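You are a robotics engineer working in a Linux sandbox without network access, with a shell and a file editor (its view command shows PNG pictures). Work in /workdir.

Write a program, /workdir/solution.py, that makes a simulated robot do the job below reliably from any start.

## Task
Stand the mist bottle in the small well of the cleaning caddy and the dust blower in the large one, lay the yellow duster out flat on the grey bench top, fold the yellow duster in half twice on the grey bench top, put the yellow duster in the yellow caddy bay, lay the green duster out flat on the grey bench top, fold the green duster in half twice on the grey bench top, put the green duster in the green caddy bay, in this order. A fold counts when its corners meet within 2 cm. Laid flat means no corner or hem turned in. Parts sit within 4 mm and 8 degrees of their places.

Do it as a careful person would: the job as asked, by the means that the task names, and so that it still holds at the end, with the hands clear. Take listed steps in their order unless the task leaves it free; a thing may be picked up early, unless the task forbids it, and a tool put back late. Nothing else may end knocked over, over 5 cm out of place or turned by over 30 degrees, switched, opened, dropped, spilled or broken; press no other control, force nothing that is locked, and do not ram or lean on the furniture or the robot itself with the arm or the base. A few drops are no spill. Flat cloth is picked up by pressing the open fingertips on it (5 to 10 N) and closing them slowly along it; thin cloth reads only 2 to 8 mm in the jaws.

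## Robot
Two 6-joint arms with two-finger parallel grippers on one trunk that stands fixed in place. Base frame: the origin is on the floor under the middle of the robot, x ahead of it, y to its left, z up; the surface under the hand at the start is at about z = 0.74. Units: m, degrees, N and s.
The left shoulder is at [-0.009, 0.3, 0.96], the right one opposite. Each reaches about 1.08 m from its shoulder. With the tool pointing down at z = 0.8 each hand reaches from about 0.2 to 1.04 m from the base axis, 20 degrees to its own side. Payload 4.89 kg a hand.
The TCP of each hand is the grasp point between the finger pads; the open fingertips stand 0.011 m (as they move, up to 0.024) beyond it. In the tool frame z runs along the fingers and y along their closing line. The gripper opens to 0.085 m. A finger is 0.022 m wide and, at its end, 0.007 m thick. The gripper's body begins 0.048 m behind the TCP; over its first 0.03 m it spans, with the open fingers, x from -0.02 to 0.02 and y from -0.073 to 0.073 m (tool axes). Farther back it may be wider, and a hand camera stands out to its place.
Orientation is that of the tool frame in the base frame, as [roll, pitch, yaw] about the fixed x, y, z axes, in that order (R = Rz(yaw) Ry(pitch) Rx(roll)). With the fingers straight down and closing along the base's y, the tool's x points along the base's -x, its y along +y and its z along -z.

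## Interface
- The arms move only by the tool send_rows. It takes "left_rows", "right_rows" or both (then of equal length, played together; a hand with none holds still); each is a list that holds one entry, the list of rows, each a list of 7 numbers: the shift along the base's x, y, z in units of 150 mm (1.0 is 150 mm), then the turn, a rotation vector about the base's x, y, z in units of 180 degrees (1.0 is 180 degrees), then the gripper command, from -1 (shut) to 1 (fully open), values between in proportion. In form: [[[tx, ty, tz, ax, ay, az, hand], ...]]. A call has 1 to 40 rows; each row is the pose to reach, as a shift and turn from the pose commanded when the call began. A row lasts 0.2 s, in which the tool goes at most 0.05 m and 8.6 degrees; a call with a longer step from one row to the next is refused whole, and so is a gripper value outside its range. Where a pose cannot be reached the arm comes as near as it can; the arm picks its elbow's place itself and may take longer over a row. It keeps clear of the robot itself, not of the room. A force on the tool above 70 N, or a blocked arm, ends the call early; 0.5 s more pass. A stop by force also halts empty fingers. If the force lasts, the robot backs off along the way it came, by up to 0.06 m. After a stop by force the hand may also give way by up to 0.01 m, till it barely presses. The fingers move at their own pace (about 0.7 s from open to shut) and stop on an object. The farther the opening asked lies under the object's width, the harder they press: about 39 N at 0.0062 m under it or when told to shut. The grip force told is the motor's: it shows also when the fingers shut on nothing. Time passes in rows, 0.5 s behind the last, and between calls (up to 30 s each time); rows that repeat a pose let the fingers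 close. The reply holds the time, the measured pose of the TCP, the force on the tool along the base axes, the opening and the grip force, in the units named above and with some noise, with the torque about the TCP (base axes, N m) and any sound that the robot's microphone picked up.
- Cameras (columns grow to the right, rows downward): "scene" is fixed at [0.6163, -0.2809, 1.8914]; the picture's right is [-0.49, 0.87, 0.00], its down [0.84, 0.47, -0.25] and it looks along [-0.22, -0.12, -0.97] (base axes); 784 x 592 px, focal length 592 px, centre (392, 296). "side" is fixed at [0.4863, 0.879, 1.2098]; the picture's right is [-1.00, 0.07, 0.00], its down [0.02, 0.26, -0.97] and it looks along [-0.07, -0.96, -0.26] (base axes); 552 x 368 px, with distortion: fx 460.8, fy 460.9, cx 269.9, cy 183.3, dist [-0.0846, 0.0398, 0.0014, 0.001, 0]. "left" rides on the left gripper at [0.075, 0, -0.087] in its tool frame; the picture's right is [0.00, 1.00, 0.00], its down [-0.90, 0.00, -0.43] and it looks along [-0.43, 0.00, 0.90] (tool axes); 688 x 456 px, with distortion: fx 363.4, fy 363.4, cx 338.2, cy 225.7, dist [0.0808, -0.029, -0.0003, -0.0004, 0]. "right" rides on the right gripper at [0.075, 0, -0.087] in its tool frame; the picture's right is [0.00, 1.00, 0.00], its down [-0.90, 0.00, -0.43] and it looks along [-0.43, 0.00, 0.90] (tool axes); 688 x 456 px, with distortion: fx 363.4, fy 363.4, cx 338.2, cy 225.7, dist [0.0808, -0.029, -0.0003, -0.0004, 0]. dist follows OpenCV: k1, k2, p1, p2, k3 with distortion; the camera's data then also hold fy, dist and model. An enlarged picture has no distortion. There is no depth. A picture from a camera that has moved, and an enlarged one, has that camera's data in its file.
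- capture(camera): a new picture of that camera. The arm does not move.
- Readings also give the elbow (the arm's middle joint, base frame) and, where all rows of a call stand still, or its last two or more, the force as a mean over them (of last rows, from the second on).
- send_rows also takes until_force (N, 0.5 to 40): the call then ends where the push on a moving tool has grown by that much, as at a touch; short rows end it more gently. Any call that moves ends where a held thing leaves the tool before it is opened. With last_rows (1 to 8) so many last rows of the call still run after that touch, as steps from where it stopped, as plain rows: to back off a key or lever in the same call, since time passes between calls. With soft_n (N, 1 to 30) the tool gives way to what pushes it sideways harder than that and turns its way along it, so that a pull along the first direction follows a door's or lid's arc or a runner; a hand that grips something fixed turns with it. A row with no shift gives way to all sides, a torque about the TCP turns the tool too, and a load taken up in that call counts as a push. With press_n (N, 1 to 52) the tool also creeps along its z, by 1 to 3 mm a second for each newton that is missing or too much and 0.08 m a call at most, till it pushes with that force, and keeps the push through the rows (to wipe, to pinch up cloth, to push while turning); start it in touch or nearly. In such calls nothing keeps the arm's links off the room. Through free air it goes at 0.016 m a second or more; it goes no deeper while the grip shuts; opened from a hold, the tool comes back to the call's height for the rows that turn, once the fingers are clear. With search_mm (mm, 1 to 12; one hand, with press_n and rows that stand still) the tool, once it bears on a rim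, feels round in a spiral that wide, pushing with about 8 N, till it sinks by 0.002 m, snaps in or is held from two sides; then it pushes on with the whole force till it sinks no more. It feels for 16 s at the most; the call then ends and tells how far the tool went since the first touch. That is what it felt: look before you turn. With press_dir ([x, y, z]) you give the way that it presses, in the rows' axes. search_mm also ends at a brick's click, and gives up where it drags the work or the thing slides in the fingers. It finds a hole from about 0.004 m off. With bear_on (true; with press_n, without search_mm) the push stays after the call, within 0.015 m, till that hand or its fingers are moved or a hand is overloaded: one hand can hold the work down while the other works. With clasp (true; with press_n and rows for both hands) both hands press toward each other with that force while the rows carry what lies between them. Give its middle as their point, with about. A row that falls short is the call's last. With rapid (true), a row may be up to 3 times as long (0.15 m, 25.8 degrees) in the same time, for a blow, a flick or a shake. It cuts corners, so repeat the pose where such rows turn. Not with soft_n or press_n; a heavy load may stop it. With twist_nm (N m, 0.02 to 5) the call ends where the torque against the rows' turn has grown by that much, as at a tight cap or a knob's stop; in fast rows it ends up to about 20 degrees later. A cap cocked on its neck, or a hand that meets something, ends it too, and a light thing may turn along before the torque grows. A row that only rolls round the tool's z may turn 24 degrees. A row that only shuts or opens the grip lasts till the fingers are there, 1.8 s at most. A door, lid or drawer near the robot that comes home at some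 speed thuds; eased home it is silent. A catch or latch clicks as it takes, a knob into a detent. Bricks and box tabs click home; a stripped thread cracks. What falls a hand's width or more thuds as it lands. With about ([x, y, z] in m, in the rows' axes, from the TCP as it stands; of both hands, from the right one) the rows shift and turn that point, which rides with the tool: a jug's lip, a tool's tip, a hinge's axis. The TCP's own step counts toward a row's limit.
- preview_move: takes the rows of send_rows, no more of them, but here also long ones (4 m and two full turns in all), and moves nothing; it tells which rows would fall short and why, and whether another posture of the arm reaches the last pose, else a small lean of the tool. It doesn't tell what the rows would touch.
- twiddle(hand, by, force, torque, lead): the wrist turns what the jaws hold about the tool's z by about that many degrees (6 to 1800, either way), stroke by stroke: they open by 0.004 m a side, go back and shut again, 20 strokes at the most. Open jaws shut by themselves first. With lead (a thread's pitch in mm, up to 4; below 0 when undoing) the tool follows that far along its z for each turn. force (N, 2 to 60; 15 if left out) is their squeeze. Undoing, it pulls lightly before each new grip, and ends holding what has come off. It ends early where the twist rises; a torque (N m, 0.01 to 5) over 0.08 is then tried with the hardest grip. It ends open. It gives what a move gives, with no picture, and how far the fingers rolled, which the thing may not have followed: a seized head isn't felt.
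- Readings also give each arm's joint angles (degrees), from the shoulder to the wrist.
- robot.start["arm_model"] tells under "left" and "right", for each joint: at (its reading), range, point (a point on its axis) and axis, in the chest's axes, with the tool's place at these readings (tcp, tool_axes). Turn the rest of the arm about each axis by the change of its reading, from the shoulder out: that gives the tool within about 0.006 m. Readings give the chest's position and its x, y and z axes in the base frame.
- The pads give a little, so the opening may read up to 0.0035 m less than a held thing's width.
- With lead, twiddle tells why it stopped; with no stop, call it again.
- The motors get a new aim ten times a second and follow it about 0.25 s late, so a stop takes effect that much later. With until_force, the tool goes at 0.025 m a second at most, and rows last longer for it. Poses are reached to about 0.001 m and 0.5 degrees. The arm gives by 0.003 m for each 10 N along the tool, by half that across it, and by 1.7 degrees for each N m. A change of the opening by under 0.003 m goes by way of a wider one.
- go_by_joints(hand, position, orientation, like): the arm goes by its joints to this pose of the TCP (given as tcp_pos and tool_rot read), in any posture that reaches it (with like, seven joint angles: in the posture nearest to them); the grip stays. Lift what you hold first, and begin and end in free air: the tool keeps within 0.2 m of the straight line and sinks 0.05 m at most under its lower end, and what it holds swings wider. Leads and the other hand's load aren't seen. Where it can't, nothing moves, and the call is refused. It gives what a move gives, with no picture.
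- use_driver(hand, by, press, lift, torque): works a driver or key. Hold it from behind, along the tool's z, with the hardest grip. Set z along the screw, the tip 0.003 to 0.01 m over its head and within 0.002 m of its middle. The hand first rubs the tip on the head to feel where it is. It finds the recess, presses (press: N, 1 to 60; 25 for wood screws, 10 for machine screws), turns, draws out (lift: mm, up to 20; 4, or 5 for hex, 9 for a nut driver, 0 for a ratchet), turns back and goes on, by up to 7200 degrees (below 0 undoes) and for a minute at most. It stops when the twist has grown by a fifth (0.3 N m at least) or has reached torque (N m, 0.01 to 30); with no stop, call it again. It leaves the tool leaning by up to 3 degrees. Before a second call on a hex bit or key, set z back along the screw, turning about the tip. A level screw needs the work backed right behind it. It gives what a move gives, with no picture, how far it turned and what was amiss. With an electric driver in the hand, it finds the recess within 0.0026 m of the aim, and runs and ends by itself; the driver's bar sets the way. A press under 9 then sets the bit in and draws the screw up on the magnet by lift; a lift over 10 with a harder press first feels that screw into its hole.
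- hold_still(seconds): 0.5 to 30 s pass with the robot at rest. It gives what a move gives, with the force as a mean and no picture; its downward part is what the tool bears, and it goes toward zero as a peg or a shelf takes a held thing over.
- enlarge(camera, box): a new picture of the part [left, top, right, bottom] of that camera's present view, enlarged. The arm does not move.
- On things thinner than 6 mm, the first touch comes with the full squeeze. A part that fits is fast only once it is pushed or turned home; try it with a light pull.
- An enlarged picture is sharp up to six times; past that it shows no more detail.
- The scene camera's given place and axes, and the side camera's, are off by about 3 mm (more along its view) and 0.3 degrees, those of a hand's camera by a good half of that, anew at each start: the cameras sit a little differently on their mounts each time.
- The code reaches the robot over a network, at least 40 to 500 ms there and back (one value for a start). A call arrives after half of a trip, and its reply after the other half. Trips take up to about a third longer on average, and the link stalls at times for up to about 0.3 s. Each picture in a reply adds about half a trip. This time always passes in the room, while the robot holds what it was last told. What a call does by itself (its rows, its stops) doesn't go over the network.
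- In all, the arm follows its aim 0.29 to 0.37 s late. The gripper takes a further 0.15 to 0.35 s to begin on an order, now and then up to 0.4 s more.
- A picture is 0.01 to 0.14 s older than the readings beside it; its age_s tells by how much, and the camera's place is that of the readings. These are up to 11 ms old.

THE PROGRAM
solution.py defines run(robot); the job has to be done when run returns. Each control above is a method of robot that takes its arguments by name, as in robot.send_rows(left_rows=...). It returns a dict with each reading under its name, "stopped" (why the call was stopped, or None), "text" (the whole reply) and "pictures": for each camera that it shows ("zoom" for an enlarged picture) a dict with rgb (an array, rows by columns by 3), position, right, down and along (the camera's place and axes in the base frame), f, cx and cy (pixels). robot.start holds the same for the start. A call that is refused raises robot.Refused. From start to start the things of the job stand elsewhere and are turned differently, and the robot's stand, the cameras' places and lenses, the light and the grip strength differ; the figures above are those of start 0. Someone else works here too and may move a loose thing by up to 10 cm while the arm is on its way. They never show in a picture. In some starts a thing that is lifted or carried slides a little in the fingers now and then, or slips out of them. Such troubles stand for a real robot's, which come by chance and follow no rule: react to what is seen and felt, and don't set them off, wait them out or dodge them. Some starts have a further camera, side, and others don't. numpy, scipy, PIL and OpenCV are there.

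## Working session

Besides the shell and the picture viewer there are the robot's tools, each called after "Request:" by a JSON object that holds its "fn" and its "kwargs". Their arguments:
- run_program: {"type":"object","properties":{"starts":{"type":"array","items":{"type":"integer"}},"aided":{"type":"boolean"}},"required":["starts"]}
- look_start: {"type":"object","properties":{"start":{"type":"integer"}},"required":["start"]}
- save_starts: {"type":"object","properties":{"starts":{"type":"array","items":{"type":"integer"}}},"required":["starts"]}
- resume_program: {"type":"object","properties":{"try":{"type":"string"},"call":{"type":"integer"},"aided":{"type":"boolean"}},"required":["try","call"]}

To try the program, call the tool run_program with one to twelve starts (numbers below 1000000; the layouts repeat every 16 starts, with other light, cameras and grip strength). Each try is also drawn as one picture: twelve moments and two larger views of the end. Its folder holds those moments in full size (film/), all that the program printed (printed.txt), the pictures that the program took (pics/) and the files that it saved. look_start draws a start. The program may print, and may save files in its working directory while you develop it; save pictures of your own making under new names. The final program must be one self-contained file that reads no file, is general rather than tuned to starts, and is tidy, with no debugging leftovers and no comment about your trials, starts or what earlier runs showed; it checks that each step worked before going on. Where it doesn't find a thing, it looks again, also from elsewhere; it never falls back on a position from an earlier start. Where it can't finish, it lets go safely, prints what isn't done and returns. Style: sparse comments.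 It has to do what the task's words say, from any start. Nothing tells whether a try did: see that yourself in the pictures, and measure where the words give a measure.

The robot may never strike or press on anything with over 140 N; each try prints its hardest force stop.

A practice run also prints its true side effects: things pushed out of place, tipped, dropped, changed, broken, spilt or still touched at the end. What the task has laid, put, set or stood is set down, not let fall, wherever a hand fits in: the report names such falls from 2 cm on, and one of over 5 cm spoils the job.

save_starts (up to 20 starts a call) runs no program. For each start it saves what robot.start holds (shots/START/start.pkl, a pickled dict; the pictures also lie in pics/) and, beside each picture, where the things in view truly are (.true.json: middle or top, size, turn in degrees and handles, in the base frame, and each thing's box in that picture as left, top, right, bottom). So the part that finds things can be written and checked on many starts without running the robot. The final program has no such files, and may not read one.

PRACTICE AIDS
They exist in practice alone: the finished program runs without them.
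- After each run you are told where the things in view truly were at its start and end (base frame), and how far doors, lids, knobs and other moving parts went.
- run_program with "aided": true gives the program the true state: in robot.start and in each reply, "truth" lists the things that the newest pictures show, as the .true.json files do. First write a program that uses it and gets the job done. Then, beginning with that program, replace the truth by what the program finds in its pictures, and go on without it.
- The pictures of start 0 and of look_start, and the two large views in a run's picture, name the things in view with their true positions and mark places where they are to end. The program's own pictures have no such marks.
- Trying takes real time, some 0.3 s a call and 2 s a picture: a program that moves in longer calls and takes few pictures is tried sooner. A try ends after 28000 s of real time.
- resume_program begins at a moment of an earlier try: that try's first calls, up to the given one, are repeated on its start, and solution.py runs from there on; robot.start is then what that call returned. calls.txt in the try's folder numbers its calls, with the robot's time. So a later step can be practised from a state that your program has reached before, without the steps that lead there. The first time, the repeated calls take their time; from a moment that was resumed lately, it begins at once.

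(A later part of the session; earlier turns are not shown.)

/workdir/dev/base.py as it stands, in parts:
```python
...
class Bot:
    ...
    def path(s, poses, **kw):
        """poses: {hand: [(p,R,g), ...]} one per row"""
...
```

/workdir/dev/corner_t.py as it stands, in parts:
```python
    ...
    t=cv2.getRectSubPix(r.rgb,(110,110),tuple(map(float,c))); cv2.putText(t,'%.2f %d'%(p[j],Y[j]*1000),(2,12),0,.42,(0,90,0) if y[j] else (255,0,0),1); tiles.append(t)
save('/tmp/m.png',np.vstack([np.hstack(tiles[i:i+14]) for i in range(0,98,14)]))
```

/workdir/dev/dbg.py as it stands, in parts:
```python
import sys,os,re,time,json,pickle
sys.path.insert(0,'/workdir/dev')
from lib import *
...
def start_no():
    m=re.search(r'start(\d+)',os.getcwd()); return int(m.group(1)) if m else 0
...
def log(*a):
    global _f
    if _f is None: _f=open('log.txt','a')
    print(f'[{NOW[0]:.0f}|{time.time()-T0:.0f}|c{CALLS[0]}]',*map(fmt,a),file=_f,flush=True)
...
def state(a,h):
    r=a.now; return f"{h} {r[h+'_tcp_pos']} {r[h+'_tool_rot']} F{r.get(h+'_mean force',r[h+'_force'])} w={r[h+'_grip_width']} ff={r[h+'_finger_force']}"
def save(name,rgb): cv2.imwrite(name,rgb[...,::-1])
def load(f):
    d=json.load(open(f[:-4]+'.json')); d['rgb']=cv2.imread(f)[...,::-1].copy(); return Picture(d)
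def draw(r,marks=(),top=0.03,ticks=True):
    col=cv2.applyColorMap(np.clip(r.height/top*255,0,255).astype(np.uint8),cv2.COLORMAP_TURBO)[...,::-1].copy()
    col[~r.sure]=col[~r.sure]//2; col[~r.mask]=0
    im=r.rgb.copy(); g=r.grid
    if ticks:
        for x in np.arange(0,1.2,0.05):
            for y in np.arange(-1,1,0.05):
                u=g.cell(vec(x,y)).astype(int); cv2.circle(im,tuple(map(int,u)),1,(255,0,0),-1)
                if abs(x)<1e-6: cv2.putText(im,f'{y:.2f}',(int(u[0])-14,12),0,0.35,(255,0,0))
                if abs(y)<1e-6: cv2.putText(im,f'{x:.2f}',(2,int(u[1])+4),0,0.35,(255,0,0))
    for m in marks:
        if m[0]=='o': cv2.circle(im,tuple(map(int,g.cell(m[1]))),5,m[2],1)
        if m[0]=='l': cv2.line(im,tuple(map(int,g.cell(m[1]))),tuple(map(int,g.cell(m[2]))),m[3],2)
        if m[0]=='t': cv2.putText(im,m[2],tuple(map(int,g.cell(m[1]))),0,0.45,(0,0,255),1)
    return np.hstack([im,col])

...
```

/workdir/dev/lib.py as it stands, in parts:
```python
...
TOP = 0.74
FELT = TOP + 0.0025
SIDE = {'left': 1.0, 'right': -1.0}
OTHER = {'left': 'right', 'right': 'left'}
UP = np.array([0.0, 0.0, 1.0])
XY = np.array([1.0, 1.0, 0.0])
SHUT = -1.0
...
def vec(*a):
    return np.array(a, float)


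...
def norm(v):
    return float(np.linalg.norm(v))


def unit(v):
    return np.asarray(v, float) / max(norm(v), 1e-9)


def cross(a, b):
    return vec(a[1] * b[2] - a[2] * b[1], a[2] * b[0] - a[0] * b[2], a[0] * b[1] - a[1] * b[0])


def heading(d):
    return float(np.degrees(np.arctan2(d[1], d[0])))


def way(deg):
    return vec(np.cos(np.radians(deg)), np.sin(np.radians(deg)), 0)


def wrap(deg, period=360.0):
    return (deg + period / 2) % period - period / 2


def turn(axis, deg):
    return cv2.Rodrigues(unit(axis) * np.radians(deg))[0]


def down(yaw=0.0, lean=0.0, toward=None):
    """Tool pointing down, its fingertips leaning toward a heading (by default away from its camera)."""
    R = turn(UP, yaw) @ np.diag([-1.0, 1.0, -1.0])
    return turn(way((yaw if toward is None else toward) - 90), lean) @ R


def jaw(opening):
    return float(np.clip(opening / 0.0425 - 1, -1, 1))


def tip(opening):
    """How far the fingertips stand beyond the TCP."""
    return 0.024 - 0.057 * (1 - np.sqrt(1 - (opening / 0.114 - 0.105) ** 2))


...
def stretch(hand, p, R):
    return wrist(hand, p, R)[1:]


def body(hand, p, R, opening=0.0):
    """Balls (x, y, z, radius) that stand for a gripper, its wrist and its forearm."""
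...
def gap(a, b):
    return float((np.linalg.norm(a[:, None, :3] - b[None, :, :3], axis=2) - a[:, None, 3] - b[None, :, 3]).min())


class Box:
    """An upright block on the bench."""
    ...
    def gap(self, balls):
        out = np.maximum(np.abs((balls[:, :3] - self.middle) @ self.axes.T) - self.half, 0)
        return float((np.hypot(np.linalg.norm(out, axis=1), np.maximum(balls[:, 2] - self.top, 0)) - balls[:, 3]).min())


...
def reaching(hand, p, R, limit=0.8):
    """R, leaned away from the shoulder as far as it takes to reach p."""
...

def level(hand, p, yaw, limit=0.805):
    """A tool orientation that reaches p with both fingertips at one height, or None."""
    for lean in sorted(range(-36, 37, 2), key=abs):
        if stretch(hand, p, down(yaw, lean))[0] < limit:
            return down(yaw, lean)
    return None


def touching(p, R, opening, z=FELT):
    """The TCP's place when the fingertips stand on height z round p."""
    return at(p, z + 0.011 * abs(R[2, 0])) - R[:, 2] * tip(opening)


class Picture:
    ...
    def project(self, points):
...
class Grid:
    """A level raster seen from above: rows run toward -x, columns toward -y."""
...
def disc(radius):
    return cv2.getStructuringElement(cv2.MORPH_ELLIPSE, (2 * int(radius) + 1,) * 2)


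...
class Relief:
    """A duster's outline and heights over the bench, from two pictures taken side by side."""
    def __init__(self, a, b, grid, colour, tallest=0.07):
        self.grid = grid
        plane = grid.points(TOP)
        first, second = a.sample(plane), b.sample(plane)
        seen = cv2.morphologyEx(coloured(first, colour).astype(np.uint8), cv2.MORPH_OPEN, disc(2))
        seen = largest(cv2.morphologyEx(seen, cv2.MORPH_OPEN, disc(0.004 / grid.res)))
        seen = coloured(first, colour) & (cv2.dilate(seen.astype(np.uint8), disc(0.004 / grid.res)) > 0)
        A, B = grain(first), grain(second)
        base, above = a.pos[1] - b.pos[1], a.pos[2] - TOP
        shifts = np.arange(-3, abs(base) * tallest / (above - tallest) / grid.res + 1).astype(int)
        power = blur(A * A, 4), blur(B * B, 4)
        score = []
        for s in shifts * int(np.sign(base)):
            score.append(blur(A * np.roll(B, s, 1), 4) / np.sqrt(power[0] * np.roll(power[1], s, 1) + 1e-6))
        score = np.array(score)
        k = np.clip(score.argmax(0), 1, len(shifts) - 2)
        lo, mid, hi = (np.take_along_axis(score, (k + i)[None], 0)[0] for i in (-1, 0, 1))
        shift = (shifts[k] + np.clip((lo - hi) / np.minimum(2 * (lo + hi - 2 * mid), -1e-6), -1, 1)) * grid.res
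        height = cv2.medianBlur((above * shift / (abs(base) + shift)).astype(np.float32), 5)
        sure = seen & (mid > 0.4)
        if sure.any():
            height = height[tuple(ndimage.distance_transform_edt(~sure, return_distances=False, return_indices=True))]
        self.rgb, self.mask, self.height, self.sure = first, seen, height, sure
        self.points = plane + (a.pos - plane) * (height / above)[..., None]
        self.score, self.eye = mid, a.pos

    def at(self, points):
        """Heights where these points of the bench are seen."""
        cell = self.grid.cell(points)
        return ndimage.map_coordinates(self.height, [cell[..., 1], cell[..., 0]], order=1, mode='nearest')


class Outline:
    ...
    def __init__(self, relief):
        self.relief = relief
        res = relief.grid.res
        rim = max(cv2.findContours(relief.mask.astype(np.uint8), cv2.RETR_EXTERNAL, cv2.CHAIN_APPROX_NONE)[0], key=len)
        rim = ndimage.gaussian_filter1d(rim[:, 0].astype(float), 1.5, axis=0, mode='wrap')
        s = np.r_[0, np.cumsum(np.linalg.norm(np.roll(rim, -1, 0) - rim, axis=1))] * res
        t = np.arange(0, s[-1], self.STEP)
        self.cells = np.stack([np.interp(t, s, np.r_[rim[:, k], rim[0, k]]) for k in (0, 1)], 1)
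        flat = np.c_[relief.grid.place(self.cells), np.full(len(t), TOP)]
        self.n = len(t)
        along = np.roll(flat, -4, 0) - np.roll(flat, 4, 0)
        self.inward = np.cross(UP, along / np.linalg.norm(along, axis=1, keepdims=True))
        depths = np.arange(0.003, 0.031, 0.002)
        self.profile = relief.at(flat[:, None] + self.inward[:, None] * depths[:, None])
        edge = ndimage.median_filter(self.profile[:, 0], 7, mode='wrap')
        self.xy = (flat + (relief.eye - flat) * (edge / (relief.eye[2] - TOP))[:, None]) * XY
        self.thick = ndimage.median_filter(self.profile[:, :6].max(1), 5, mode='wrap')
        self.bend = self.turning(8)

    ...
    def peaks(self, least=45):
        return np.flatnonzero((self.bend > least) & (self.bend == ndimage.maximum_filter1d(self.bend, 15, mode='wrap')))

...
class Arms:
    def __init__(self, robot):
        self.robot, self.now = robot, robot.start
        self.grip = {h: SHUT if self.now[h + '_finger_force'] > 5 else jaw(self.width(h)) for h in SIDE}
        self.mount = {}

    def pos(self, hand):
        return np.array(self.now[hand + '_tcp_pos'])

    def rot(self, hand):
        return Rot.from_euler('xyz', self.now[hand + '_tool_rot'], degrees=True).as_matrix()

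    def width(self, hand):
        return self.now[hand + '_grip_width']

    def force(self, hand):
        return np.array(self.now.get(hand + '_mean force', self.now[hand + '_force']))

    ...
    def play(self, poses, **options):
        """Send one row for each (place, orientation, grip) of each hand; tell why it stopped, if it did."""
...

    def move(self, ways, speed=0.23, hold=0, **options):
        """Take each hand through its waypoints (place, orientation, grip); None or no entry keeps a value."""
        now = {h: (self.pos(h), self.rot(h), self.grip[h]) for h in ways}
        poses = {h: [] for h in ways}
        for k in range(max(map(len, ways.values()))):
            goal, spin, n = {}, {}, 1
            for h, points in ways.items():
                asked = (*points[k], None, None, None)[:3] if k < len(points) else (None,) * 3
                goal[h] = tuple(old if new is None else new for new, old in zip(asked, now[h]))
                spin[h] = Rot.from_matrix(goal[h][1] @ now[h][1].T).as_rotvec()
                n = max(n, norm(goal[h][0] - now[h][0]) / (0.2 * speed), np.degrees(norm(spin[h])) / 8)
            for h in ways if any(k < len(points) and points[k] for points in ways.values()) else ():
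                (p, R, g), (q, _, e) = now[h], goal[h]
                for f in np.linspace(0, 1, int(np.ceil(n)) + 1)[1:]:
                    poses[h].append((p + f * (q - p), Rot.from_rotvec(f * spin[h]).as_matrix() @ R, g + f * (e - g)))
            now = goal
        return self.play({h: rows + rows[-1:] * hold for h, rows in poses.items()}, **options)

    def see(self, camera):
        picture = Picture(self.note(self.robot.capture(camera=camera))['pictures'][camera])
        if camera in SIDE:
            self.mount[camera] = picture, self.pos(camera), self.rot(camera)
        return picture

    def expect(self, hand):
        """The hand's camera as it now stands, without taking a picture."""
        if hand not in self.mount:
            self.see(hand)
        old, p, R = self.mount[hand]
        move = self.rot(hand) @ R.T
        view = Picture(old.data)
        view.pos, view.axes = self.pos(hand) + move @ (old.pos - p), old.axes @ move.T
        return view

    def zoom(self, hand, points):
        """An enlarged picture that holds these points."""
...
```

```bash
cd /workdir; cp dev/cloth.py dev/cloth_old.py; python3 - <<'E'
import re
s=open('dev/lib.py').read()
a=s.index('    def move(self, ways'); b=s.index('    def see(self')
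s=s[:a]+'''    def pose(self, hand):
        return self.pos(hand), self.rot(hand), self.grip[hand]

    def rows(self, ways, speed=0.23, start=None):
        """Row by row through each hand's waypoints (place, orientation, grip); None or no entry keeps a value."""
        now = {h: start[h] if start else self.pose(h) for h in ways}
        poses = {h: [] for h in ways}
        for k in range(max(map(len, ways.values()))):
            if not any(k < len(points) and points[k] for points in ways.values()):
                continue
            goal, spin, n = {}, {}, 1
            for h, points in ways.items():
                asked = (*points[k], None, None, None)[:3] if k < len(points) else (None,) * 3
                goal[h] = tuple(old if new is None else new for new, old in zip(asked, now[h]))
                spin[h] = Rot.from_matrix(goal[h][1] @ now[h][1].T).as_rotvec()
                n = max(n, norm(goal[h][0] - now[h][0]) / (0.2 * speed), np.degrees(norm(spin[h])) / 8)
            for h in ways:
                (p, R, g), (q, _, e) = now[h], goal[h]
                for f in np.linspace(0, 1, int(np.ceil(n)) + 1)[1:]:
                    poses[h].append((p + f * (q - p), cv2.Rodrigues(f * spin[h])[0] @ R, g + f * (e - g)))
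            now = goal
        return poses

    def move(self, ways, speed=0.23, hold=0, **options):
        return self.play({h: rows + rows[-1:] * hold for h, rows in self.rows(ways, speed).items()}, **options)

'''+s[b:]
s=s.replace('''    def expect(self, hand):
        """The hand's camera as it now stands, without taking a picture."""''','''    def expect(self, hand, pose=None):
        """The hand's camera as it now stands, or would at a pose, without taking a picture."""''')
s=s.replace('''        move = self.rot(hand) @ R.T
        view = Picture(old.data)
        view.pos, view.axes = self.pos(hand) + move @ (old.pos - p), old.axes @ move.T''','''        q, S = (pose or self.pose(hand))[:2]
        view = Picture(old.data)
        view.pos, view.axes = q + S @ R.T @ (old.pos - p), old.axes @ R @ S.T''')
s=s.replace('''        self.mount = {}
''','''        shown = robot.start['pictures']
        self.mount = {h: (Picture(shown[h]), self.pos(h), self.rot(h)) for h in SIDE if h in shown}
''')
s=s.replace('''        self.rgb, self.mask, self.height, self.sure = first, seen, height, sure
        self.points = plane + (a.pos - plane) * (height / above)[..., None]
''','''            height += 0.003 - np.clip(np.percentile(height[sure], 1), -0.005, 0.003)
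        self.rgb, self.mask, self.height, self.sure = first, seen, height, sure
''')
s=s.replace('''def level(hand, p, yaw, limit=0.805):
    """A tool orientation that reaches p with both fingertips at one height, or None."""
    for lean in sorted(range(-36, 37, 2), key=abs):
        if stretch(hand, p, down(yaw, lean))[0] < limit:
            return down(yaw, lean)
    return None


''','')
open('dev/lib.py','w').write(s)
E
cat > dev/cloth.py <<'E'
from dbg import *  #D
import itertools  #D
from collections import namedtuple  #D
SIZE = 0.29
P = dict(opening=0.04, foot=0.016, two=False, tilt1=40, tilt2=0)  #D

Stance = namedtuple('Stance', 'cost middle inner yaw lean R balls')


class Mishap(Exception):
    pass


def ramp(x, zero, one):
    return np.clip((x - zero) / (one - zero), 0, 1)


def quadrilateral(xy):
    """The four outermost points, anticlockwise from the far left."""
    hull = cv2.convexHull(xy[:, :2].astype(np.float32))[:, 0].astype(float)
    pick = [int(np.argmax(hull @ way(45 + 90 * k)[:2])) for k in range(4)]
    for k in list(range(4)) * 3:
        d = hull[pick[(k + 1) % 4]] - hull[pick[k - 1]]
        pick[k] = int(np.argmax(hull @ vec(d[1], -d[0])))
    return np.c_[hull[pick], np.zeros(4)]


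class Duster(Outline):
    def __init__(self, relief):
        super().__init__(relief)
        self.area = cv2.contourArea(self.xy[:, :2].astype(np.float32))
        self.middle = (self.xy.min(0) + self.xy.max(0)) / 2
        self.quad = quadrilateral(self.xy)
        self.sides = np.linalg.norm(np.roll(self.quad, -1, 0) - self.quad, axis=1)
        inner = cv2.erode(relief.mask.astype(np.uint8), disc(5)) > 0
        self.top = float(np.percentile(relief.height[inner], 99.5)) if inner.any() else 0.0
        self.corners = {int(i): self.corner(i) for i in self.peaks(35)}

    def hems(self, i):
        runs = [self.xy[self.part(i + 3 * s, 14, s)] for s in (1, -1)]
        return runs, [unit(p[-4:].mean(0) - p[:4].mean(0)) for p in runs]

    def corner(self, i):
        """How much a point of the rim looks like a corner of the cloth: square, thin, with straight hems."""
        runs, ways = self.hems(i)
        angle = np.degrees(np.arccos(np.clip(ways[0] @ ways[1], -1, 1)))
        wobble = max(np.abs((p - p.mean(0)) @ cross(UP, w)).max() for p, w in zip(runs, ways))
        thin = sorted(np.percentile(self.thick[self.part(i, 22, s)], 20) for s in (1, -1))
        return float(ramp(abs(angle - 86), 48, 12) * (0.7 + 0.3 * ramp(wobble, 0.005, 0.002))
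                     * (0.2 + 0.45 * ramp(thin[0], 0.012, 0.006) + 0.35 * ramp(thin[1], 0.016, 0.006)))

    def apart(self, i, j):
        return min((i - j) % self.n, (j - i) % self.n) * self.STEP

    def holds(self):
        """Points of the rim worth taking hold of: its corners, and where a hem runs out of sight."""
        found = dict(self.corners)
        thin = ndimage.minimum_filter1d(self.thick < 0.007, 21, mode='wrap')
        for i in np.flatnonzero(thin & ~(np.roll(thin, 1) & np.roll(thin, -1))):
            if all(self.apart(i, j) > 0.05 for j in found):
                found[int(i)] = 0.0
        return found

    def pairs(self):
        """(promise, i, j) for holding up the rim from point i to point j; best are two neighbouring corners."""
        holds, found = self.holds(), []
        for i, j in itertools.permutations(holds, 2):
            part, d = self.part(i, (j - i) % self.n), norm(self.xy[i] - self.xy[j])
            if d < 0.09 or len(part) > self.n / 2:
                continue
            between = max([q for k, q in holds.items() if k in part[15:-15]], default=0)
            hem = np.mean(ramp(self.thick[part], 0.011, 0.006)) * ramp(d / len(part) / self.STEP, 0.75, 0.93)
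            wide = (min(d, SIZE) - 4 * max(0, d - SIZE - 0.008)) / SIZE
            sure = 0.7 * holds[i] * holds[j] + 0.2 * (holds[i] + holds[j]) - 0.4 * between
            found.append((sure + wide * (0.7 + 0.6 * hem), i, j))
        return sorted(found, reverse=True)

    def spots(self, i, opening):
        """Ways to pinch the rim at point i: (middle, way to the inner finger, cost)."""
        _, ways = self.hems(i)
        d = unit(cross(UP, ways[0] - ways[1]))
        sharp = float(ramp(ways[0] @ ways[1], -0.9, -0.3))
        found = []
        for angle in (0, -40, 40):
            u = turn(UP, angle) @ d
            foot = d * (P['foot'] - 0.007 * (1 - sharp))
            middle = self.xy[i] + foot + u * opening / 2
            under = np.array([middle + u * s + cross(UP, u) * t for s in np.linspace(-0.5, 0.65, 8) * opening
                              for t in (-0.006, 0.006)])
            off = 1 - self.relief.covers(under).mean()
            found.append((middle, u, abs(angle) / 100 + 2 * off + 20 * max(0, self.relief.at(under).max() - 0.007)))
        return found

    def run(self, a, b):
        """Points from a to b and the length of cloth up to each."""
        line = np.linspace(a, b, 100)
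        line[:, 2] = ndimage.gaussian_filter1d(self.relief.at(line), 1.5)
        return line * XY, np.r_[0, np.cumsum(np.linalg.norm(np.diff(line, axis=0), axis=1))]

    def halfway(self, k, inset):
        """The middle of side k by length of cloth, this far inside the rim."""
        a, b = self.quad[k], self.quad[(k + 1) % 4]
        along = unit(b - a)
        inward = cross(UP, along)
        line, s = self.run(a + along * 0.004 + inward * 0.02, b - along * 0.004 + inward * 0.02)
        p = line[np.searchsorted(s, s[-1] / 2)] - inward * 0.02
        rim = self.xy[np.abs((self.xy - p) @ along) < 0.012]
        rim = rim[np.linalg.norm(rim - p, axis=1) < 0.05]
        return p + inward * (inset + (np.median((rim - p) @ inward) if len(rim) else 0))


class Hands:
    """Moves that keep clear of the room, and the pinches that work cloth."""

    def __init__(self, arms, boxes):
        self.a, self.boxes = arms, boxes

    def room(self, balls):
        return min(box.gap(balls) for box in self.boxes)

    def clearance(self, ways, start=None):
        start = start or {h: self.a.pose(h) for h in SIDE}
        poses = self.a.rows({h: ways.get(h, []) for h in SIDE}, 0.25, start)
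        least = 1.0
        for row in zip(*(poses[h] for h in SIDE)):
            balls = [body(h, p, R, (g + 1) * 0.0425) for h, (p, R, g) in zip(SIDE, row)]
            least = min(least, gap(*balls) - 0.008, self.room(np.vstack(balls)),
                        *(0.82 - stretch(h, p, R)[0] for h, (p, R, _) in zip(SIDE, row)))
        return least

    def route(self, goals):
        """The clearance and the waypoints of a way to each hand's goals: up first, then round the other arm."""
        best = None
        for aside, height in ((0, 0.84), (0.1, 0.86), (0, 0.95), (0.2, 0.95)):
            ways = {}
            for h, points in goals.items():
                (p, R, _), (q, S, g) = self.a.pose(h), points[0]
                p, step = at(p, max(p[2], height)), vec(0, aside * SIDE[h], 0)
                q = at(q, max(q[2], height)) + step
                ways[h] = [(p, reaching(h, p, R, 0.812)) if p[2] > self.a.pos(h)[2] + 0.005 else (),
                           (p + step, reaching(h, p + step, R, 0.812)) if aside and p[2] < 0.99 else (),
                           (q, reaching(h, q, S, 0.812), g), *(points if norm(q - points[0][0]) > 0.001 else [(), *points[1:]])]
            clear = self.clearance(ways)
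            if not best or clear > best[0] + 0.002:
                best = clear, ways
            if clear > 0:
                break
        return best

    def travel(self, goals, **options):
        clear, ways = self.route(goals)
        if clear < 0: log('TIGHT', clear)  #D
        stopped = self.a.move(ways, **options)
        short = max(norm(self.a.pos(h) - points[-1][0]) for h, points in goals.items())
        if stopped or short > 0.012:
            raise Mishap(stopped or 'out of reach')

    def stances(self, hand, spots, opening, z=FELT, shift=1):
        """The ways for a hand to stand on any of these spots with both fingertips, cheapest first."""
        found = []
        for p, d, cost in spots:
            for yaw, lean in itertools.product((heading(d) - 90, heading(d) + 90), range(-32, 33, 8)):
                R = down(yaw, lean)
                t, end = touching(p, R, opening, z), touching(p + d * shift * opening / 2, R, 0, z)
                (span, roll), (last, _) = stretch(hand, t + UP * 0.03, R), stretch(hand, end, R)
                if max(span, last) > 0.808 or not -150 < roll < 160:
                    continue
                balls = np.vstack([body(hand, t, R, opening), body(hand, end, R)[:14]])
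                if self.room(balls) > 0.002:
                    found.append(Stance(cost + abs(lean) / 60 + abs(wrap(yaw)) / 200, p, d, yaw, lean, R, balls))
        return sorted(found, key=lambda s: s.cost)

    def plans(self, spots, opening, z=FELT, shift=1):
        """(cost, stance of each hand) for one or two lists of spots, cheapest first."""
        found = []
        for hands in itertools.permutations(SIDE, len(spots)):
            for both in itertools.product(*[self.stances(h, s, opening, z, shift) for h, s in zip(hands, spots)]):
                found.append((sum(s.cost for s in both), dict(zip(hands, both))))
        return (p for p in sorted(found, key=lambda p: p[0]) if len(spots) == 1 or gap(*[s.balls for s in p[1].values()]) > 0.012)

    def rest(self, hand):
        return [(vec(0.62, 0.34 * SIDE[hand], 1.0), down(), 1.0)]

    def above(self, plan, opening, z=FELT):
        goals = {h: self.rest(h) for h in SIDE}
        for h, s in plan.items():
            t = touching(s.middle, s.R, opening, z)
            goals[h] = [(t + UP * 0.04, reaching(h, t + UP * 0.04, s.R, 0.812), jaw(opening)), (t + UP * 0.006, s.R)]
        return goals

    def press(self, hands, force, rows=2, **options):
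        self.a.play({h: [self.a.pose(h)] * rows for h in hands}, press_n=force, **options)

    def pinch(self, plan, opening, z=FELT, shift=1, force=7):
        """Pinch up a pleat; with shift the inner finger stays where it is."""
        a = self.a
        self.travel(self.above(plan, opening, z))
        self.press(plan, force, 3)
        for h in plan: log('pressed', state(a, h))  #D
        a.play({h: [(a.pos(h) + s.inner * shift * opening / 2 * f, a.rot(h), jaw(opening * (1 - f)))
                    for f in np.linspace(0, 1, 2 + int(opening / 0.006))[1:]] for h, s in plan.items()}, press_n=force)
        weak = [h for h in plan if a.now[h + '_finger_force'] < 25]
        if weak:
            a.play({h: [(a.pos(h), a.rot(h), g) for g in (jaw(max(0.0032, a.width(h) + 0.0005)), SHUT)] for h in weak})
        for h in plan: log('pinched', state(a, h))  #D
        self.check(plan)

    def unpinch(self, inner, opening):
        """Press the pleat's foot on the bench and draw it out flat with the outer finger."""
        a = self.a
        self.press(inner, 4)
        a.play({h: [(a.pos(h) - d * opening / 2 * f - a.rot(h)[:, 2] * (tip(opening * f) - tip(0)), a.rot(h), jaw(opening * f))
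                    for f in np.linspace(0, 1, 7)[1:]] for h, d in inner.items()}, press_n=4)
        for h in inner: log('unpinched', state(a, h))  #D

    def holding(self, hand):
        return self.a.grip[hand] == SHUT and self.a.width(hand) > 0.0007

    def check(self, hands, stopped=None):
        if stopped or not all(map(self.holding, hands)):
            raise Mishap(stopped or 'the cloth is not in the fingers')

    def carry(self, *steps, **options):
        self.check(steps[0], self.a.move({h: [s[h] for s in steps] for h in steps[0]}, **options))

    def tips(self, hand):
        return self.a.pos(hand) + self.a.rot(hand)[:, 2] * tip(0)

    @staticmethod
    def held(hand, q, R):
        """A pose like R that puts the shut fingertips at q."""
        for _ in range(2):
            R = reaching(hand, q - R[:, 2] * tip(0), R, 0.808)
        return q - R[:, 2] * tip(0), R, SHUT

    def level(self, hand, q, yaw, lean):
        """A pose with both shut fingertips level on q, leaning as nearly as asked as the arm can."""
        for other in sorted(range(-36, 37, 4), key=lambda x: abs(x - lean)):
            R = down(yaw, other)
            if stretch(hand, touching(q, R, 0, q[2]), R)[0] < 0.803:
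                return touching(q, R, 0, q[2]), R, SHUT
        return self.held(hand, q, down(yaw))


class Laundry(Hands):
    """The work on the dusters, done on the clear strip of bench between the caddy and the wall."""

    def __init__(self, arms, boxes, near, wall, mid):
        super().__init__(arms, boxes)
        self.near, self.wall, self.mid = near, wall, mid
        self.chance = np.random.default_rng(0)
        self.n = 0  #D

    def rest(self, hand):
        return [(vec(0.66, self.mid + 0.34 * SIDE[hand], 1.0), down(), 1.0)]

    def look(self, colour, y=None, half=0.29):
        a, y = self.a, self.mid if y is None else y
        hand = 'right' if y < 0.03 else 'left'
        for x in self.near + np.arange(0.09, -0.03, -0.01):
            spots = [vec(x, y + s * 0.055 * SIDE[hand], 1.135) for s in (-1, 1)]
            R = reaching(hand, spots[1], down())
            view = a.expect(hand, (spots[1], R))
            if view.project(vec(self.near - 0.025, y, TOP))[1] < len(view.rgb):
                break
        grid = Grid((self.near - 0.03, y - half), (self.wall + 0.02, y + half), 0.0008)
        frame = [vec(x, y + s * half, TOP) for x in (self.near - 0.025, self.wall + 0.015) for s in (-0.9, 0.9)]
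        self.travel({hand: [(spots[1], R, 1.0)], OTHER[hand]: self.rest(OTHER[hand])}, hold=2)
        first = a.zoom(hand, frame)
        a.move({hand: [(spots[0], R)]}, hold=2)
        second = a.zoom(hand, frame)
        relief = Relief(first, second, grid, colour)
        self.n += 1; self.name = f'L{self.n:02d}'; self.last = relief  #D
        pickle.dump((first.data, second.data, grid, colour), open(self.name + '.pkl', 'wb')); save(self.name + '.png', draw(relief))  #D
        if relief.mask.sum() * grid.res ** 2 < 0.003:
            raise Mishap('the duster is out of sight')
        v = Duster(relief)
        log('look', self.name, hand, 'area', v.area / SIZE ** 2, 'sides', v.sides, 'top', v.top, 'corners', sorted(v.corners.values())[::-1][:5])  #D
        return v

    def mark(self, v, text, plan=None):  #D
        marks = [('l', v.xy[k], v.xy[k] - v.inward[k] * 0.004, (0, 255, 0)) for k in range(0, v.n, 3) if v.thick[k] < 0.007]  #D
        marks += [('t', v.xy[i], f'{q:.1f}') for i, q in v.corners.items() if q > 0.1]  #D
        marks += [('l', s.middle - s.inner * 0.02, s.middle + s.inner * 0.02, (255, 0, 255) if h == 'left' else (0, 255, 255)) for h, s in (plan or {}).items()]  #D
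        save(self.name + '.png', draw(v.relief, marks + [('T', v.relief.grid.high - vec(0.035, 0.02), text)]))  #D

    def trail(self, hand, inner, opening, length=0.38):
        """Hang what one hand holds and draw it out along the bench."""
        a = self.a
        R, here = a.rot(hand), self.tips(hand)
        s = -np.sign(R[:, 1] @ inner)
        x = self.near + 0.17
        top = vec(x, self.mid - 0.2 * s, TOP + length)
        half = SIDE[hand] * (stretch(hand, a.pos(hand), R)[1] - stretch(hand, a.pos(hand), down())[1]) / 2
        self.carry(*[{hand: self.held(hand, q, S)} for q, S in (
            (here + UP * 0.05, R), (at(here * 0.6 + top * 0.4, TOP + 0.8 * length), down(half)), (top, down()),
            (vec(x, self.mid + 0.15 * s, TOP + 0.03), down()), (vec(x, self.mid + 0.18 * s, FELT + 0.006), down()))])
        if abs(a.rot(hand)[2, 1]) < 0.04:
            self.unpinch({hand: vec(0, -s, 0)}, opening)
        else:
            a.move({hand: [(None, None, jaw(opening))]})

    def abreast(self, plan, centre, d, spin, rest=0):
        """Poses that hold the pinches d apart across the bench, once turned by spin less rest."""
        return {h: self.held(h, centre + way(90 - rest) * SIDE[h] * d / 2, turn(UP, spin - rest) @ s.R) for h, s in plan.items()}

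    def lifting(self, plan, opening):
        """The turn, the distance between the pinches and the steps that hang the cloth between both hands."""
        left, right = (at(plan[h].middle + plan[h].inner * opening / 2, FELT) for h in SIDE)
        spin, d, centre = wrap(90 - heading(left - right)), norm(left - right), (left + right) / 2
        top = vec(self.near + 0.1, self.mid, TOP + 0.33)
        steps = [self.abreast(plan, centre + UP * 0.04, d, spin, spin)]
        steps += [self.abreast(plan, centre + (top - centre) * vec(f, f, min(1, 1.5 * f)), d, spin, spin * (1 - f))
                  for f in (0.25, 0.5, 0.75, 1)]
        return spin, top, steps

    def choose(self, v, opening):
        """The best two-handed hold that the arms can take and lift: (plan, whether it is laid away from the robot)."""
        best = None
        options = [(promise + 0.12 * self.chance.random(), i, j) for promise, i, j in v.pairs()]
        for promise, i, j in sorted(options, reverse=True)[:6]:
            if best and promise < best[0]:
                break
            out, tried = cross(unit(v.xy[j] - v.xy[i]), UP), 0
            for cost, plan in self.plans([v.spots(i, opening), v.spots(j, opening)], opening):
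                spin = wrap(90 - heading(plan['left'].middle - plan['right'].middle))
                if abs(spin) > 115 or not all(-150 < 20 + SIDE[h] * (wrap(s.yaw) + spin) < 160 for h, s in plan.items()):
                    continue
                away = (turn(UP, spin) @ out)[0] > 0
                worth = promise - 0.15 * cost - abs(spin) / 1500 - 0.06 * (not away)
                tried += 1
                if tried > 12:
                    break
                if best and worth < best[0]:
                    continue
                steps = self.lifting(plan, opening)[2]
                if (self.clearance({h: [s[h] for s in steps] for h in SIDE}, steps[0]) > 0
                        and self.route(self.above(plan, opening))[0] > 0):
                    best = worth, plan, away
            log('option', promise, v.xy[i][:2], v.xy[j][:2], tried, best and best[0])  #D
        return best and best[1:]

    def spread(self, plan, away, opening):
        """Hang what both hands hold, draw it taut, and lay it down with the held side leading."""
        a = self.a
        spin, top, steps = self.lifting(plan, opening)
        self.carry(*steps, speed=0.2)
        if (a.force('right') - a.force('left'))[1] < 4:
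            a.move({h: [pose] for h, pose in self.abreast(plan, top, 0.38, spin).items()}, speed=0.025, until_force=2.5)
        d, pull = norm(self.tips('left') - self.tips('right')), (a.force('right') - a.force('left'))[1] / 2
        log('taut', d, 'pull', pull, 'spin', spin, 'away', away, a.width('left'), a.width('right'))  #D
        self.check(SIDE)
        d -= 0.003 + max(pull, 0) * 0.001
        inner = {h: turn(UP, spin) @ s.inner for h, s in plan.items()}
        ahead = 1 if away else -1
        foot = 0.022 + opening * max(abs(u[0]) for u in inner.values())
        x0, x1 = (self.near - 0.05, self.wall - 0.02 - foot) if away else (self.wall - 0.03, self.near + foot)
        steps = [self.abreast(plan, vec(x, self.mid, TOP + z), d, spin)
                 for x, z in ((x0, 0.33), (x0, 0.29), (x1 - 0.03 * ahead, 0.035), (x1, 0.012))]
        level = {h: self.level(h, vec(x1, self.mid + SIDE[h] * d / 2, FELT + 0.006), s.yaw + spin, s.lean) for h, s in plan.items()}
        opened = {h: (p - inner[h] * opening / 2, R, jaw(opening)) for h, (p, R, _) in level.items()}
        neat = (max(abs(R[2, 1]) for _, R, _ in level.values()) < 0.04
                and self.clearance({h: [level[h], opened[h]] for h in SIDE}, steps[2]) > 0)
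        self.carry(*steps[:3], level if neat else steps[3], speed=0.2)
        log('laid', neat, state(a, 'left'), state(a, 'right'))  #D
        if neat:
            self.unpinch(inner, opening)
        else:
            a.move({h: [(None, None, jaw(0.025))] for h in SIDE})

    def shake_out(self, v):
        opening = P['opening']
        choice = self.choose(v, opening)
        if choice:
            self.mark(v, 'spread', choice[0])  #D
            self.pinch(choice[0], opening)
            return self.spread(*choice, opening)
        holds = v.holds()
        for i in sorted(holds, key=lambda i: -holds[i] - 3 * norm(v.xy[i] - v.middle) - 0.3 * self.chance.random()):
            for _, plan in self.plans([v.spots(i, opening)], opening):
                (hand, stance), = plan.items()
                self.mark(v, 'trail', plan)  #D
                self.pinch(plan, opening)
                return self.trail(hand, stance.inner, opening)
        raise Mishap('no hold within reach')

    def draw_out(self, v, k):
        """Press on both ends of side k and slide them apart."""
        a = self.a
        p, q = v.quad[k], v.quad[(k + 1) % 4]
        along, slack = unit(q - p), SIZE - v.sides[k] + 0.008
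        inward = cross(UP, along)
        ends = np.array([p + along * 0.016 + inward * 0.018, q - along * 0.016 + inward * 0.018])
        goals = ends + np.outer((-0.5, 0.5), along) * slack
        goals[:, 0] += max(0, self.near + 0.03 - goals[:, 0].min()) - max(0, goals[:, 0].max() - self.wall + 0.035)
        spots = [[(e, way(heading(along) + x), 0) for x in (0, 90)] for e in ends]
        for _, plan in itertools.islice(self.plans(spots, 0.0), 20):
            above = self.above(plan, 0.0)
            slide = {h: (goals - ends)[int(norm(s.middle - ends[1]) < 1e-6)] for h, s in plan.items()}
            start = {h: (*above[h][-1], SHUT) for h in SIDE}
            if self.clearance({h: [(start[h][0] + slide[h],)] for h in SIDE}, start) > 0 and self.route(above)[0] > 0:
                self.mark(v, f'draw {k}', plan)  #D
                self.travel(above)
                self.press(plan, 4, press_dir=[0, 0, -1])
                a.move({h: [(a.pos(h) + slide[h],)] for h in SIDE}, speed=0.025, press_n=4, press_dir=[0, 0, -1])
                log('drawn', k, slack, state(a, 'left'), state(a, 'right'))  #D
                return True
        log('cannot draw', k)  #D
        return False

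    def flat(self, v):
        return v.area > 0.94 * SIZE ** 2 and v.sides.min() > SIZE - 0.013 and v.top < 0.018

    def flatten(self, colour, tries=14):
        drawn = 0
        for _ in range(tries):
            try:
                v = self.look(colour)
                if self.flat(v):
                    return v
                if v.area > 0.8 * SIZE ** 2 and v.sides.min() > SIZE - 0.06 and drawn < 3:
                    drawn += 1
                    k = int(np.argmin(v.sides))
                    if sum(self.draw_out(v, j) for j in (k, (k + 2) % 4) if j == k or v.sides[j] < SIZE - 0.01):
                        continue
                drawn = 0
                self.shake_out(v)
            except Mishap as e:
                log('MISHAP', e, state(self.a, 'left'), state(self.a, 'right'))  #D
                self.let_go()
            if time.time() - T0 > P.get('limit', 1e9): break  #D

    def let_go(self):
        """Set down on the strip whatever cloth the hands still hold."""
        a = self.a
        holding = [h for h in SIDE if self.holding(h)]
        raised = [h for h in holding if self.tips(h)[2] > TOP + 0.03]
        if len(raised) == 1:
            a.move(self.route({OTHER[raised[0]]: self.rest(OTHER[raised[0]])})[1])
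            self.trail(raised[0], a.rot(raised[0])[:, 1] * SIDE[raised[0]], 0.04)
        else:
            a.move({h: [self.held(h, at(self.tips(h), TOP + 0.02), a.rot(h)) if h in raised else (), (None, None, jaw(0.03))] for h in SIDE})

    def lay(self, grips, spine, ahead, length, tilt, z=TOP):
        """Lift a fold held at these offsets, let it hang, lay it down with its spine leading, and let go."""
        a = self.a
        R = {h: a.rot(h) for h in grips}
        T = lambda f: turn(cross(UP, ahead), tilt * f)
        height = max(length + 0.015, 0)
        steps = [{h: self.held(h, at(self.tips(h), TOP + height), R[h]) for h in grips}]
        for back, up, f in ((length + 0.02, height, 0), (length + 0.01, length - 0.02, 0), (0.025, 0.03, 0.8), (0, 0.012, 1)):
            steps.append({h: self.held(h, at(spine + grips[h] - ahead * back, z + up), T(f) @ R[h]) for h in grips})
        log('lay clearance', self.clearance({h: [s[h] for s in steps] for h in grips}))  #D
        self.carry(steps[0], speed=0.1)
        P.get('peek', lambda: 0)()  #D
        self.carry(*steps[1:], speed=0.1)
        for h in grips: log('laid', state(a, h))  #D
        lift = np.sin(np.radians(tilt))
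        a.move({h: [(a.pos(h) + UP * 0.012 * lift, None, jaw(0.028)), (a.pos(h) + UP * 0.012 * lift,), (a.pos(h) + UP * 0.012 * lift,),
                    (a.pos(h) + UP * (0.03 + 0.012 * lift) + ahead * 0.04 * lift,)] for h in grips}, speed=0.1)

    def fold(self, v, k, hands, spine, ahead, tilt, opening=0.04):
        """Pinch the line from the middle of side k to the middle of the opposite one, and lay it down as the spine."""
        ends = [v.halfway(j, 0.014) for j in (k, k + 2)]
        middle = sum(ends) / 2
        across = unit(cross(UP, ends[0] - ends[1]))
        spots = [[(p, across, 0)] for p in (ends if hands == 2 else [middle])]
        for _, plan in itertools.islice(self.plans(spots, opening, shift=0), 30):
            if (hands == 2 or 'right' in plan) and self.route(self.above(plan, opening))[0] > 0:
                break
        else:
            raise Mishap('the fold is out of reach')
        self.mark(v, 'fold', plan)  #D
        self.pinch(plan, opening, shift=0, force=9)
        ahead = across * np.sign(across @ ahead)
        self.lay({h: s.middle - middle for h, s in plan.items()}, spine, ahead, SIZE / 2 - opening / 2, tilt)
        return ahead

    def stow(self, v, bay):
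        spine = v.halfway(2, 0.0)
        inner = cross(UP, unit(v.quad[3] - v.quad[2]))
        opening = 0.065
        plan = next(p for _, p in self.plans([[(spine + inner * 0.02, inner, 0)]], opening, FELT + 0.006) if 'right' in p)
        self.mark(v, 'stow', plan)  #D
        self.pinch(plan, opening, FELT + 0.006, force=9)
        a = self.a
        here = self.tips('right')
        self.carry({'right': self.held('right', at(here, TOP + 0.17), a.rot('right'))}, speed=0.1)
        P.get('peek', lambda: 0)()  #D
        self.carry({'right': self.held('right', at(bay + vec(0, 0.06, 0), TOP + 0.17), down())}, speed=0.15)
        self.lay({'right': vec(0, 0, 0)}, bay - vec(0, 0.045, 0), vec(0, -1, 0), 0.11, P['tilt2'], TOP + 0.008)


def setup(robot):  #D
    import glob  #D
    T = {}  #D
    for f in glob.glob(f'/workdir/shots/{start_no() % 16}/pics/*.true.json'):  #D
        for t in json.load(open(f))['things']: T[t['name']] = t  #D
    for t in robot.start.get('truth', []): T[t['name']] = t  #D
    cx, cy, _ = T['grey bench top']['top']; tub = T['cloth tub']  #D
    boxes = [Box((cx + 0.89, 0), (1, 3), 0, 3), Box(tub['centre'], tub['size'][:2], tub['yaw'], 0.79), Box((cx - 0.138, cy + 0.559), (0.45, 0.29), 0, 0.815), Box((cx - 0.16, cy + 0.072), (0.39, 0.27), 0, 0.766)]  #D
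    return Laundry(Arms(robot), boxes, cx + 0.035, cx + 0.39, min(0.0, cy + 0.23)), T  #D


def from_tub(w, m):  #D
    a = w.a  #D
    R = reaching('right', at(m, 0.77), down())  #D
    w.travel({'left': w.rest('left'), 'right': [(at(m, 0.92), R, jaw(0.07)), (at(m, 0.775),)]})  #D
    a.play({'right': [(at(m, 0.768), R, jaw(0.07))] * 4}, press_n=7)  #D
    a.play({'right': [(a.pos('right'), R, jaw(0.07 * (1 - f))) for f in np.linspace(0, 1, 12)[1:]]}, press_n=7)  #D
    log('tub', state(a, 'right'))  #D
    if a.now['right_finger_force'] < 25: a.play({'right': [(a.pos('right'), a.rot('right'), g) for g in (jaw(max(0.0032, a.width('right') + 0.0005)), SHUT)]})  #D
    x = w.near + 0.17  #D
    w.carry(*[{'right': w.held('right', q, down())} for q in (at(m, 0.84), at(m, 1.1), vec(x, -0.3, 1.06), vec(x, -0.2, 1.0), vec(x, 0.06, 0.77), vec(x, 0.10, 0.755))])  #D
    a.move({'right': [(None, None, jaw(0.07))]})  #D
E
python3 - <<'E'
s=open('/workdir/dev/lib.py').read()
s=s.replace('''    def at(self, points):
        """Heights where these points of the bench are seen."""
        cell = self.grid.cell(points)
        return ndimage.map_coordinates(self.height, [cell[..., 1], cell[..., 0]], order=1, mode='nearest')
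''','''    def seen(self, image, points):
        cell = self.grid.cell(points)
        return ndimage.map_coordinates(image, [cell[..., 1], cell[..., 0]], order=1, mode='nearest')

    def behind(self, points):
        """Where the cloth above these points of the bench shows in the raster."""
        shown = points
        for _ in range(3):
            height = self.seen(self.height, shown)[..., None]
            shown = points + (points - self.eye) * XY * height / (self.eye[2] - TOP - height)
        return shown

    def at(self, points):
        return self.seen(self.height, self.behind(points))

    def covers(self, points):
        return self.seen(self.mask.astype(np.float32), self.behind(points))
''')
s=s.replace("self.profile = relief.at(flat[:, None]","self.profile = relief.seen(relief.height, flat[:, None]")
open('/workdir/dev/lib.py','w').write(s)
s=open('/workdir/dev/dbg.py').read()
s=s.replace("    return np.hstack([im,col])","        if m[0]=='T': cv2.putText(im,m[2],tuple(map(int,g.cell(m[1]))),0,0.9,(0,0,255),2)\n    return np.hstack([im,col])").replace("m[1]))),0,0.45,(0,0,255),1)","m[1]))),0,0.7,(0,0,255),2)")
open('/workdir/dev/dbg.py','w').write(s)
E
cat > dev/pol_t.py <<'E'
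import sys,glob; sys.path.insert(0,'/workdir/dev')
from cloth import *
tiles=[]
for f in sorted(glob.glob(sys.argv[1]))[int(sys.argv[2]):int(sys.argv[3])]:
    r=pickle.load(open(f,'rb'))
    if r.sure.sum()<20000: continue
    r.height+=0.003-min(np.percentile(r.height[r.sure],1),0.003)
    v=Duster(r); ps=v.pairs()
    marks=[('l', v.xy[k], v.xy[k] - v.inward[k] * 0.004, (0, 255, 0)) for k in range(0, v.n, 3) if v.thick[k] < 0.007]+[('t', v.xy[i], f'{q:.1f}') for i, q in v.holds().items() if q>0.1]
    for (p,i,j),c in zip(ps[:2][::-1],((0,200,255),(255,0,255))):
        marks+=[('l',v.xy[i],v.xy[j],c)]
    for k in ps[0][1:]:
        m,u,c=min(v.spots(k,0.04),key=lambda s:s[2]); marks+=[('l',m-u*.02,m+u*.02,(0,0,0))]
    marks+=[('T',r.grid.high-vec(.035,.01),f[13:-4].replace('start','')+' %.2f %.2f'%(ps[0][0],v.area/SIZE**2))]
    im=draw(r,marks,ticks=False); tiles.append(cv2.resize(im[:,:im.shape[1]//2],(250,202),interpolation=cv2.INTER_AREA))
tiles+=[tiles[0]*0]*(-len(tiles)%8)
save('/tmp/m.png',np.vstack([np.hstack(tiles[i:i+8]) for i in range(0,len(tiles),8)]))
E
python3 dev/pol_t.py '/tmp/set/*.pkl' 0 56
```

```text
(no output)
```

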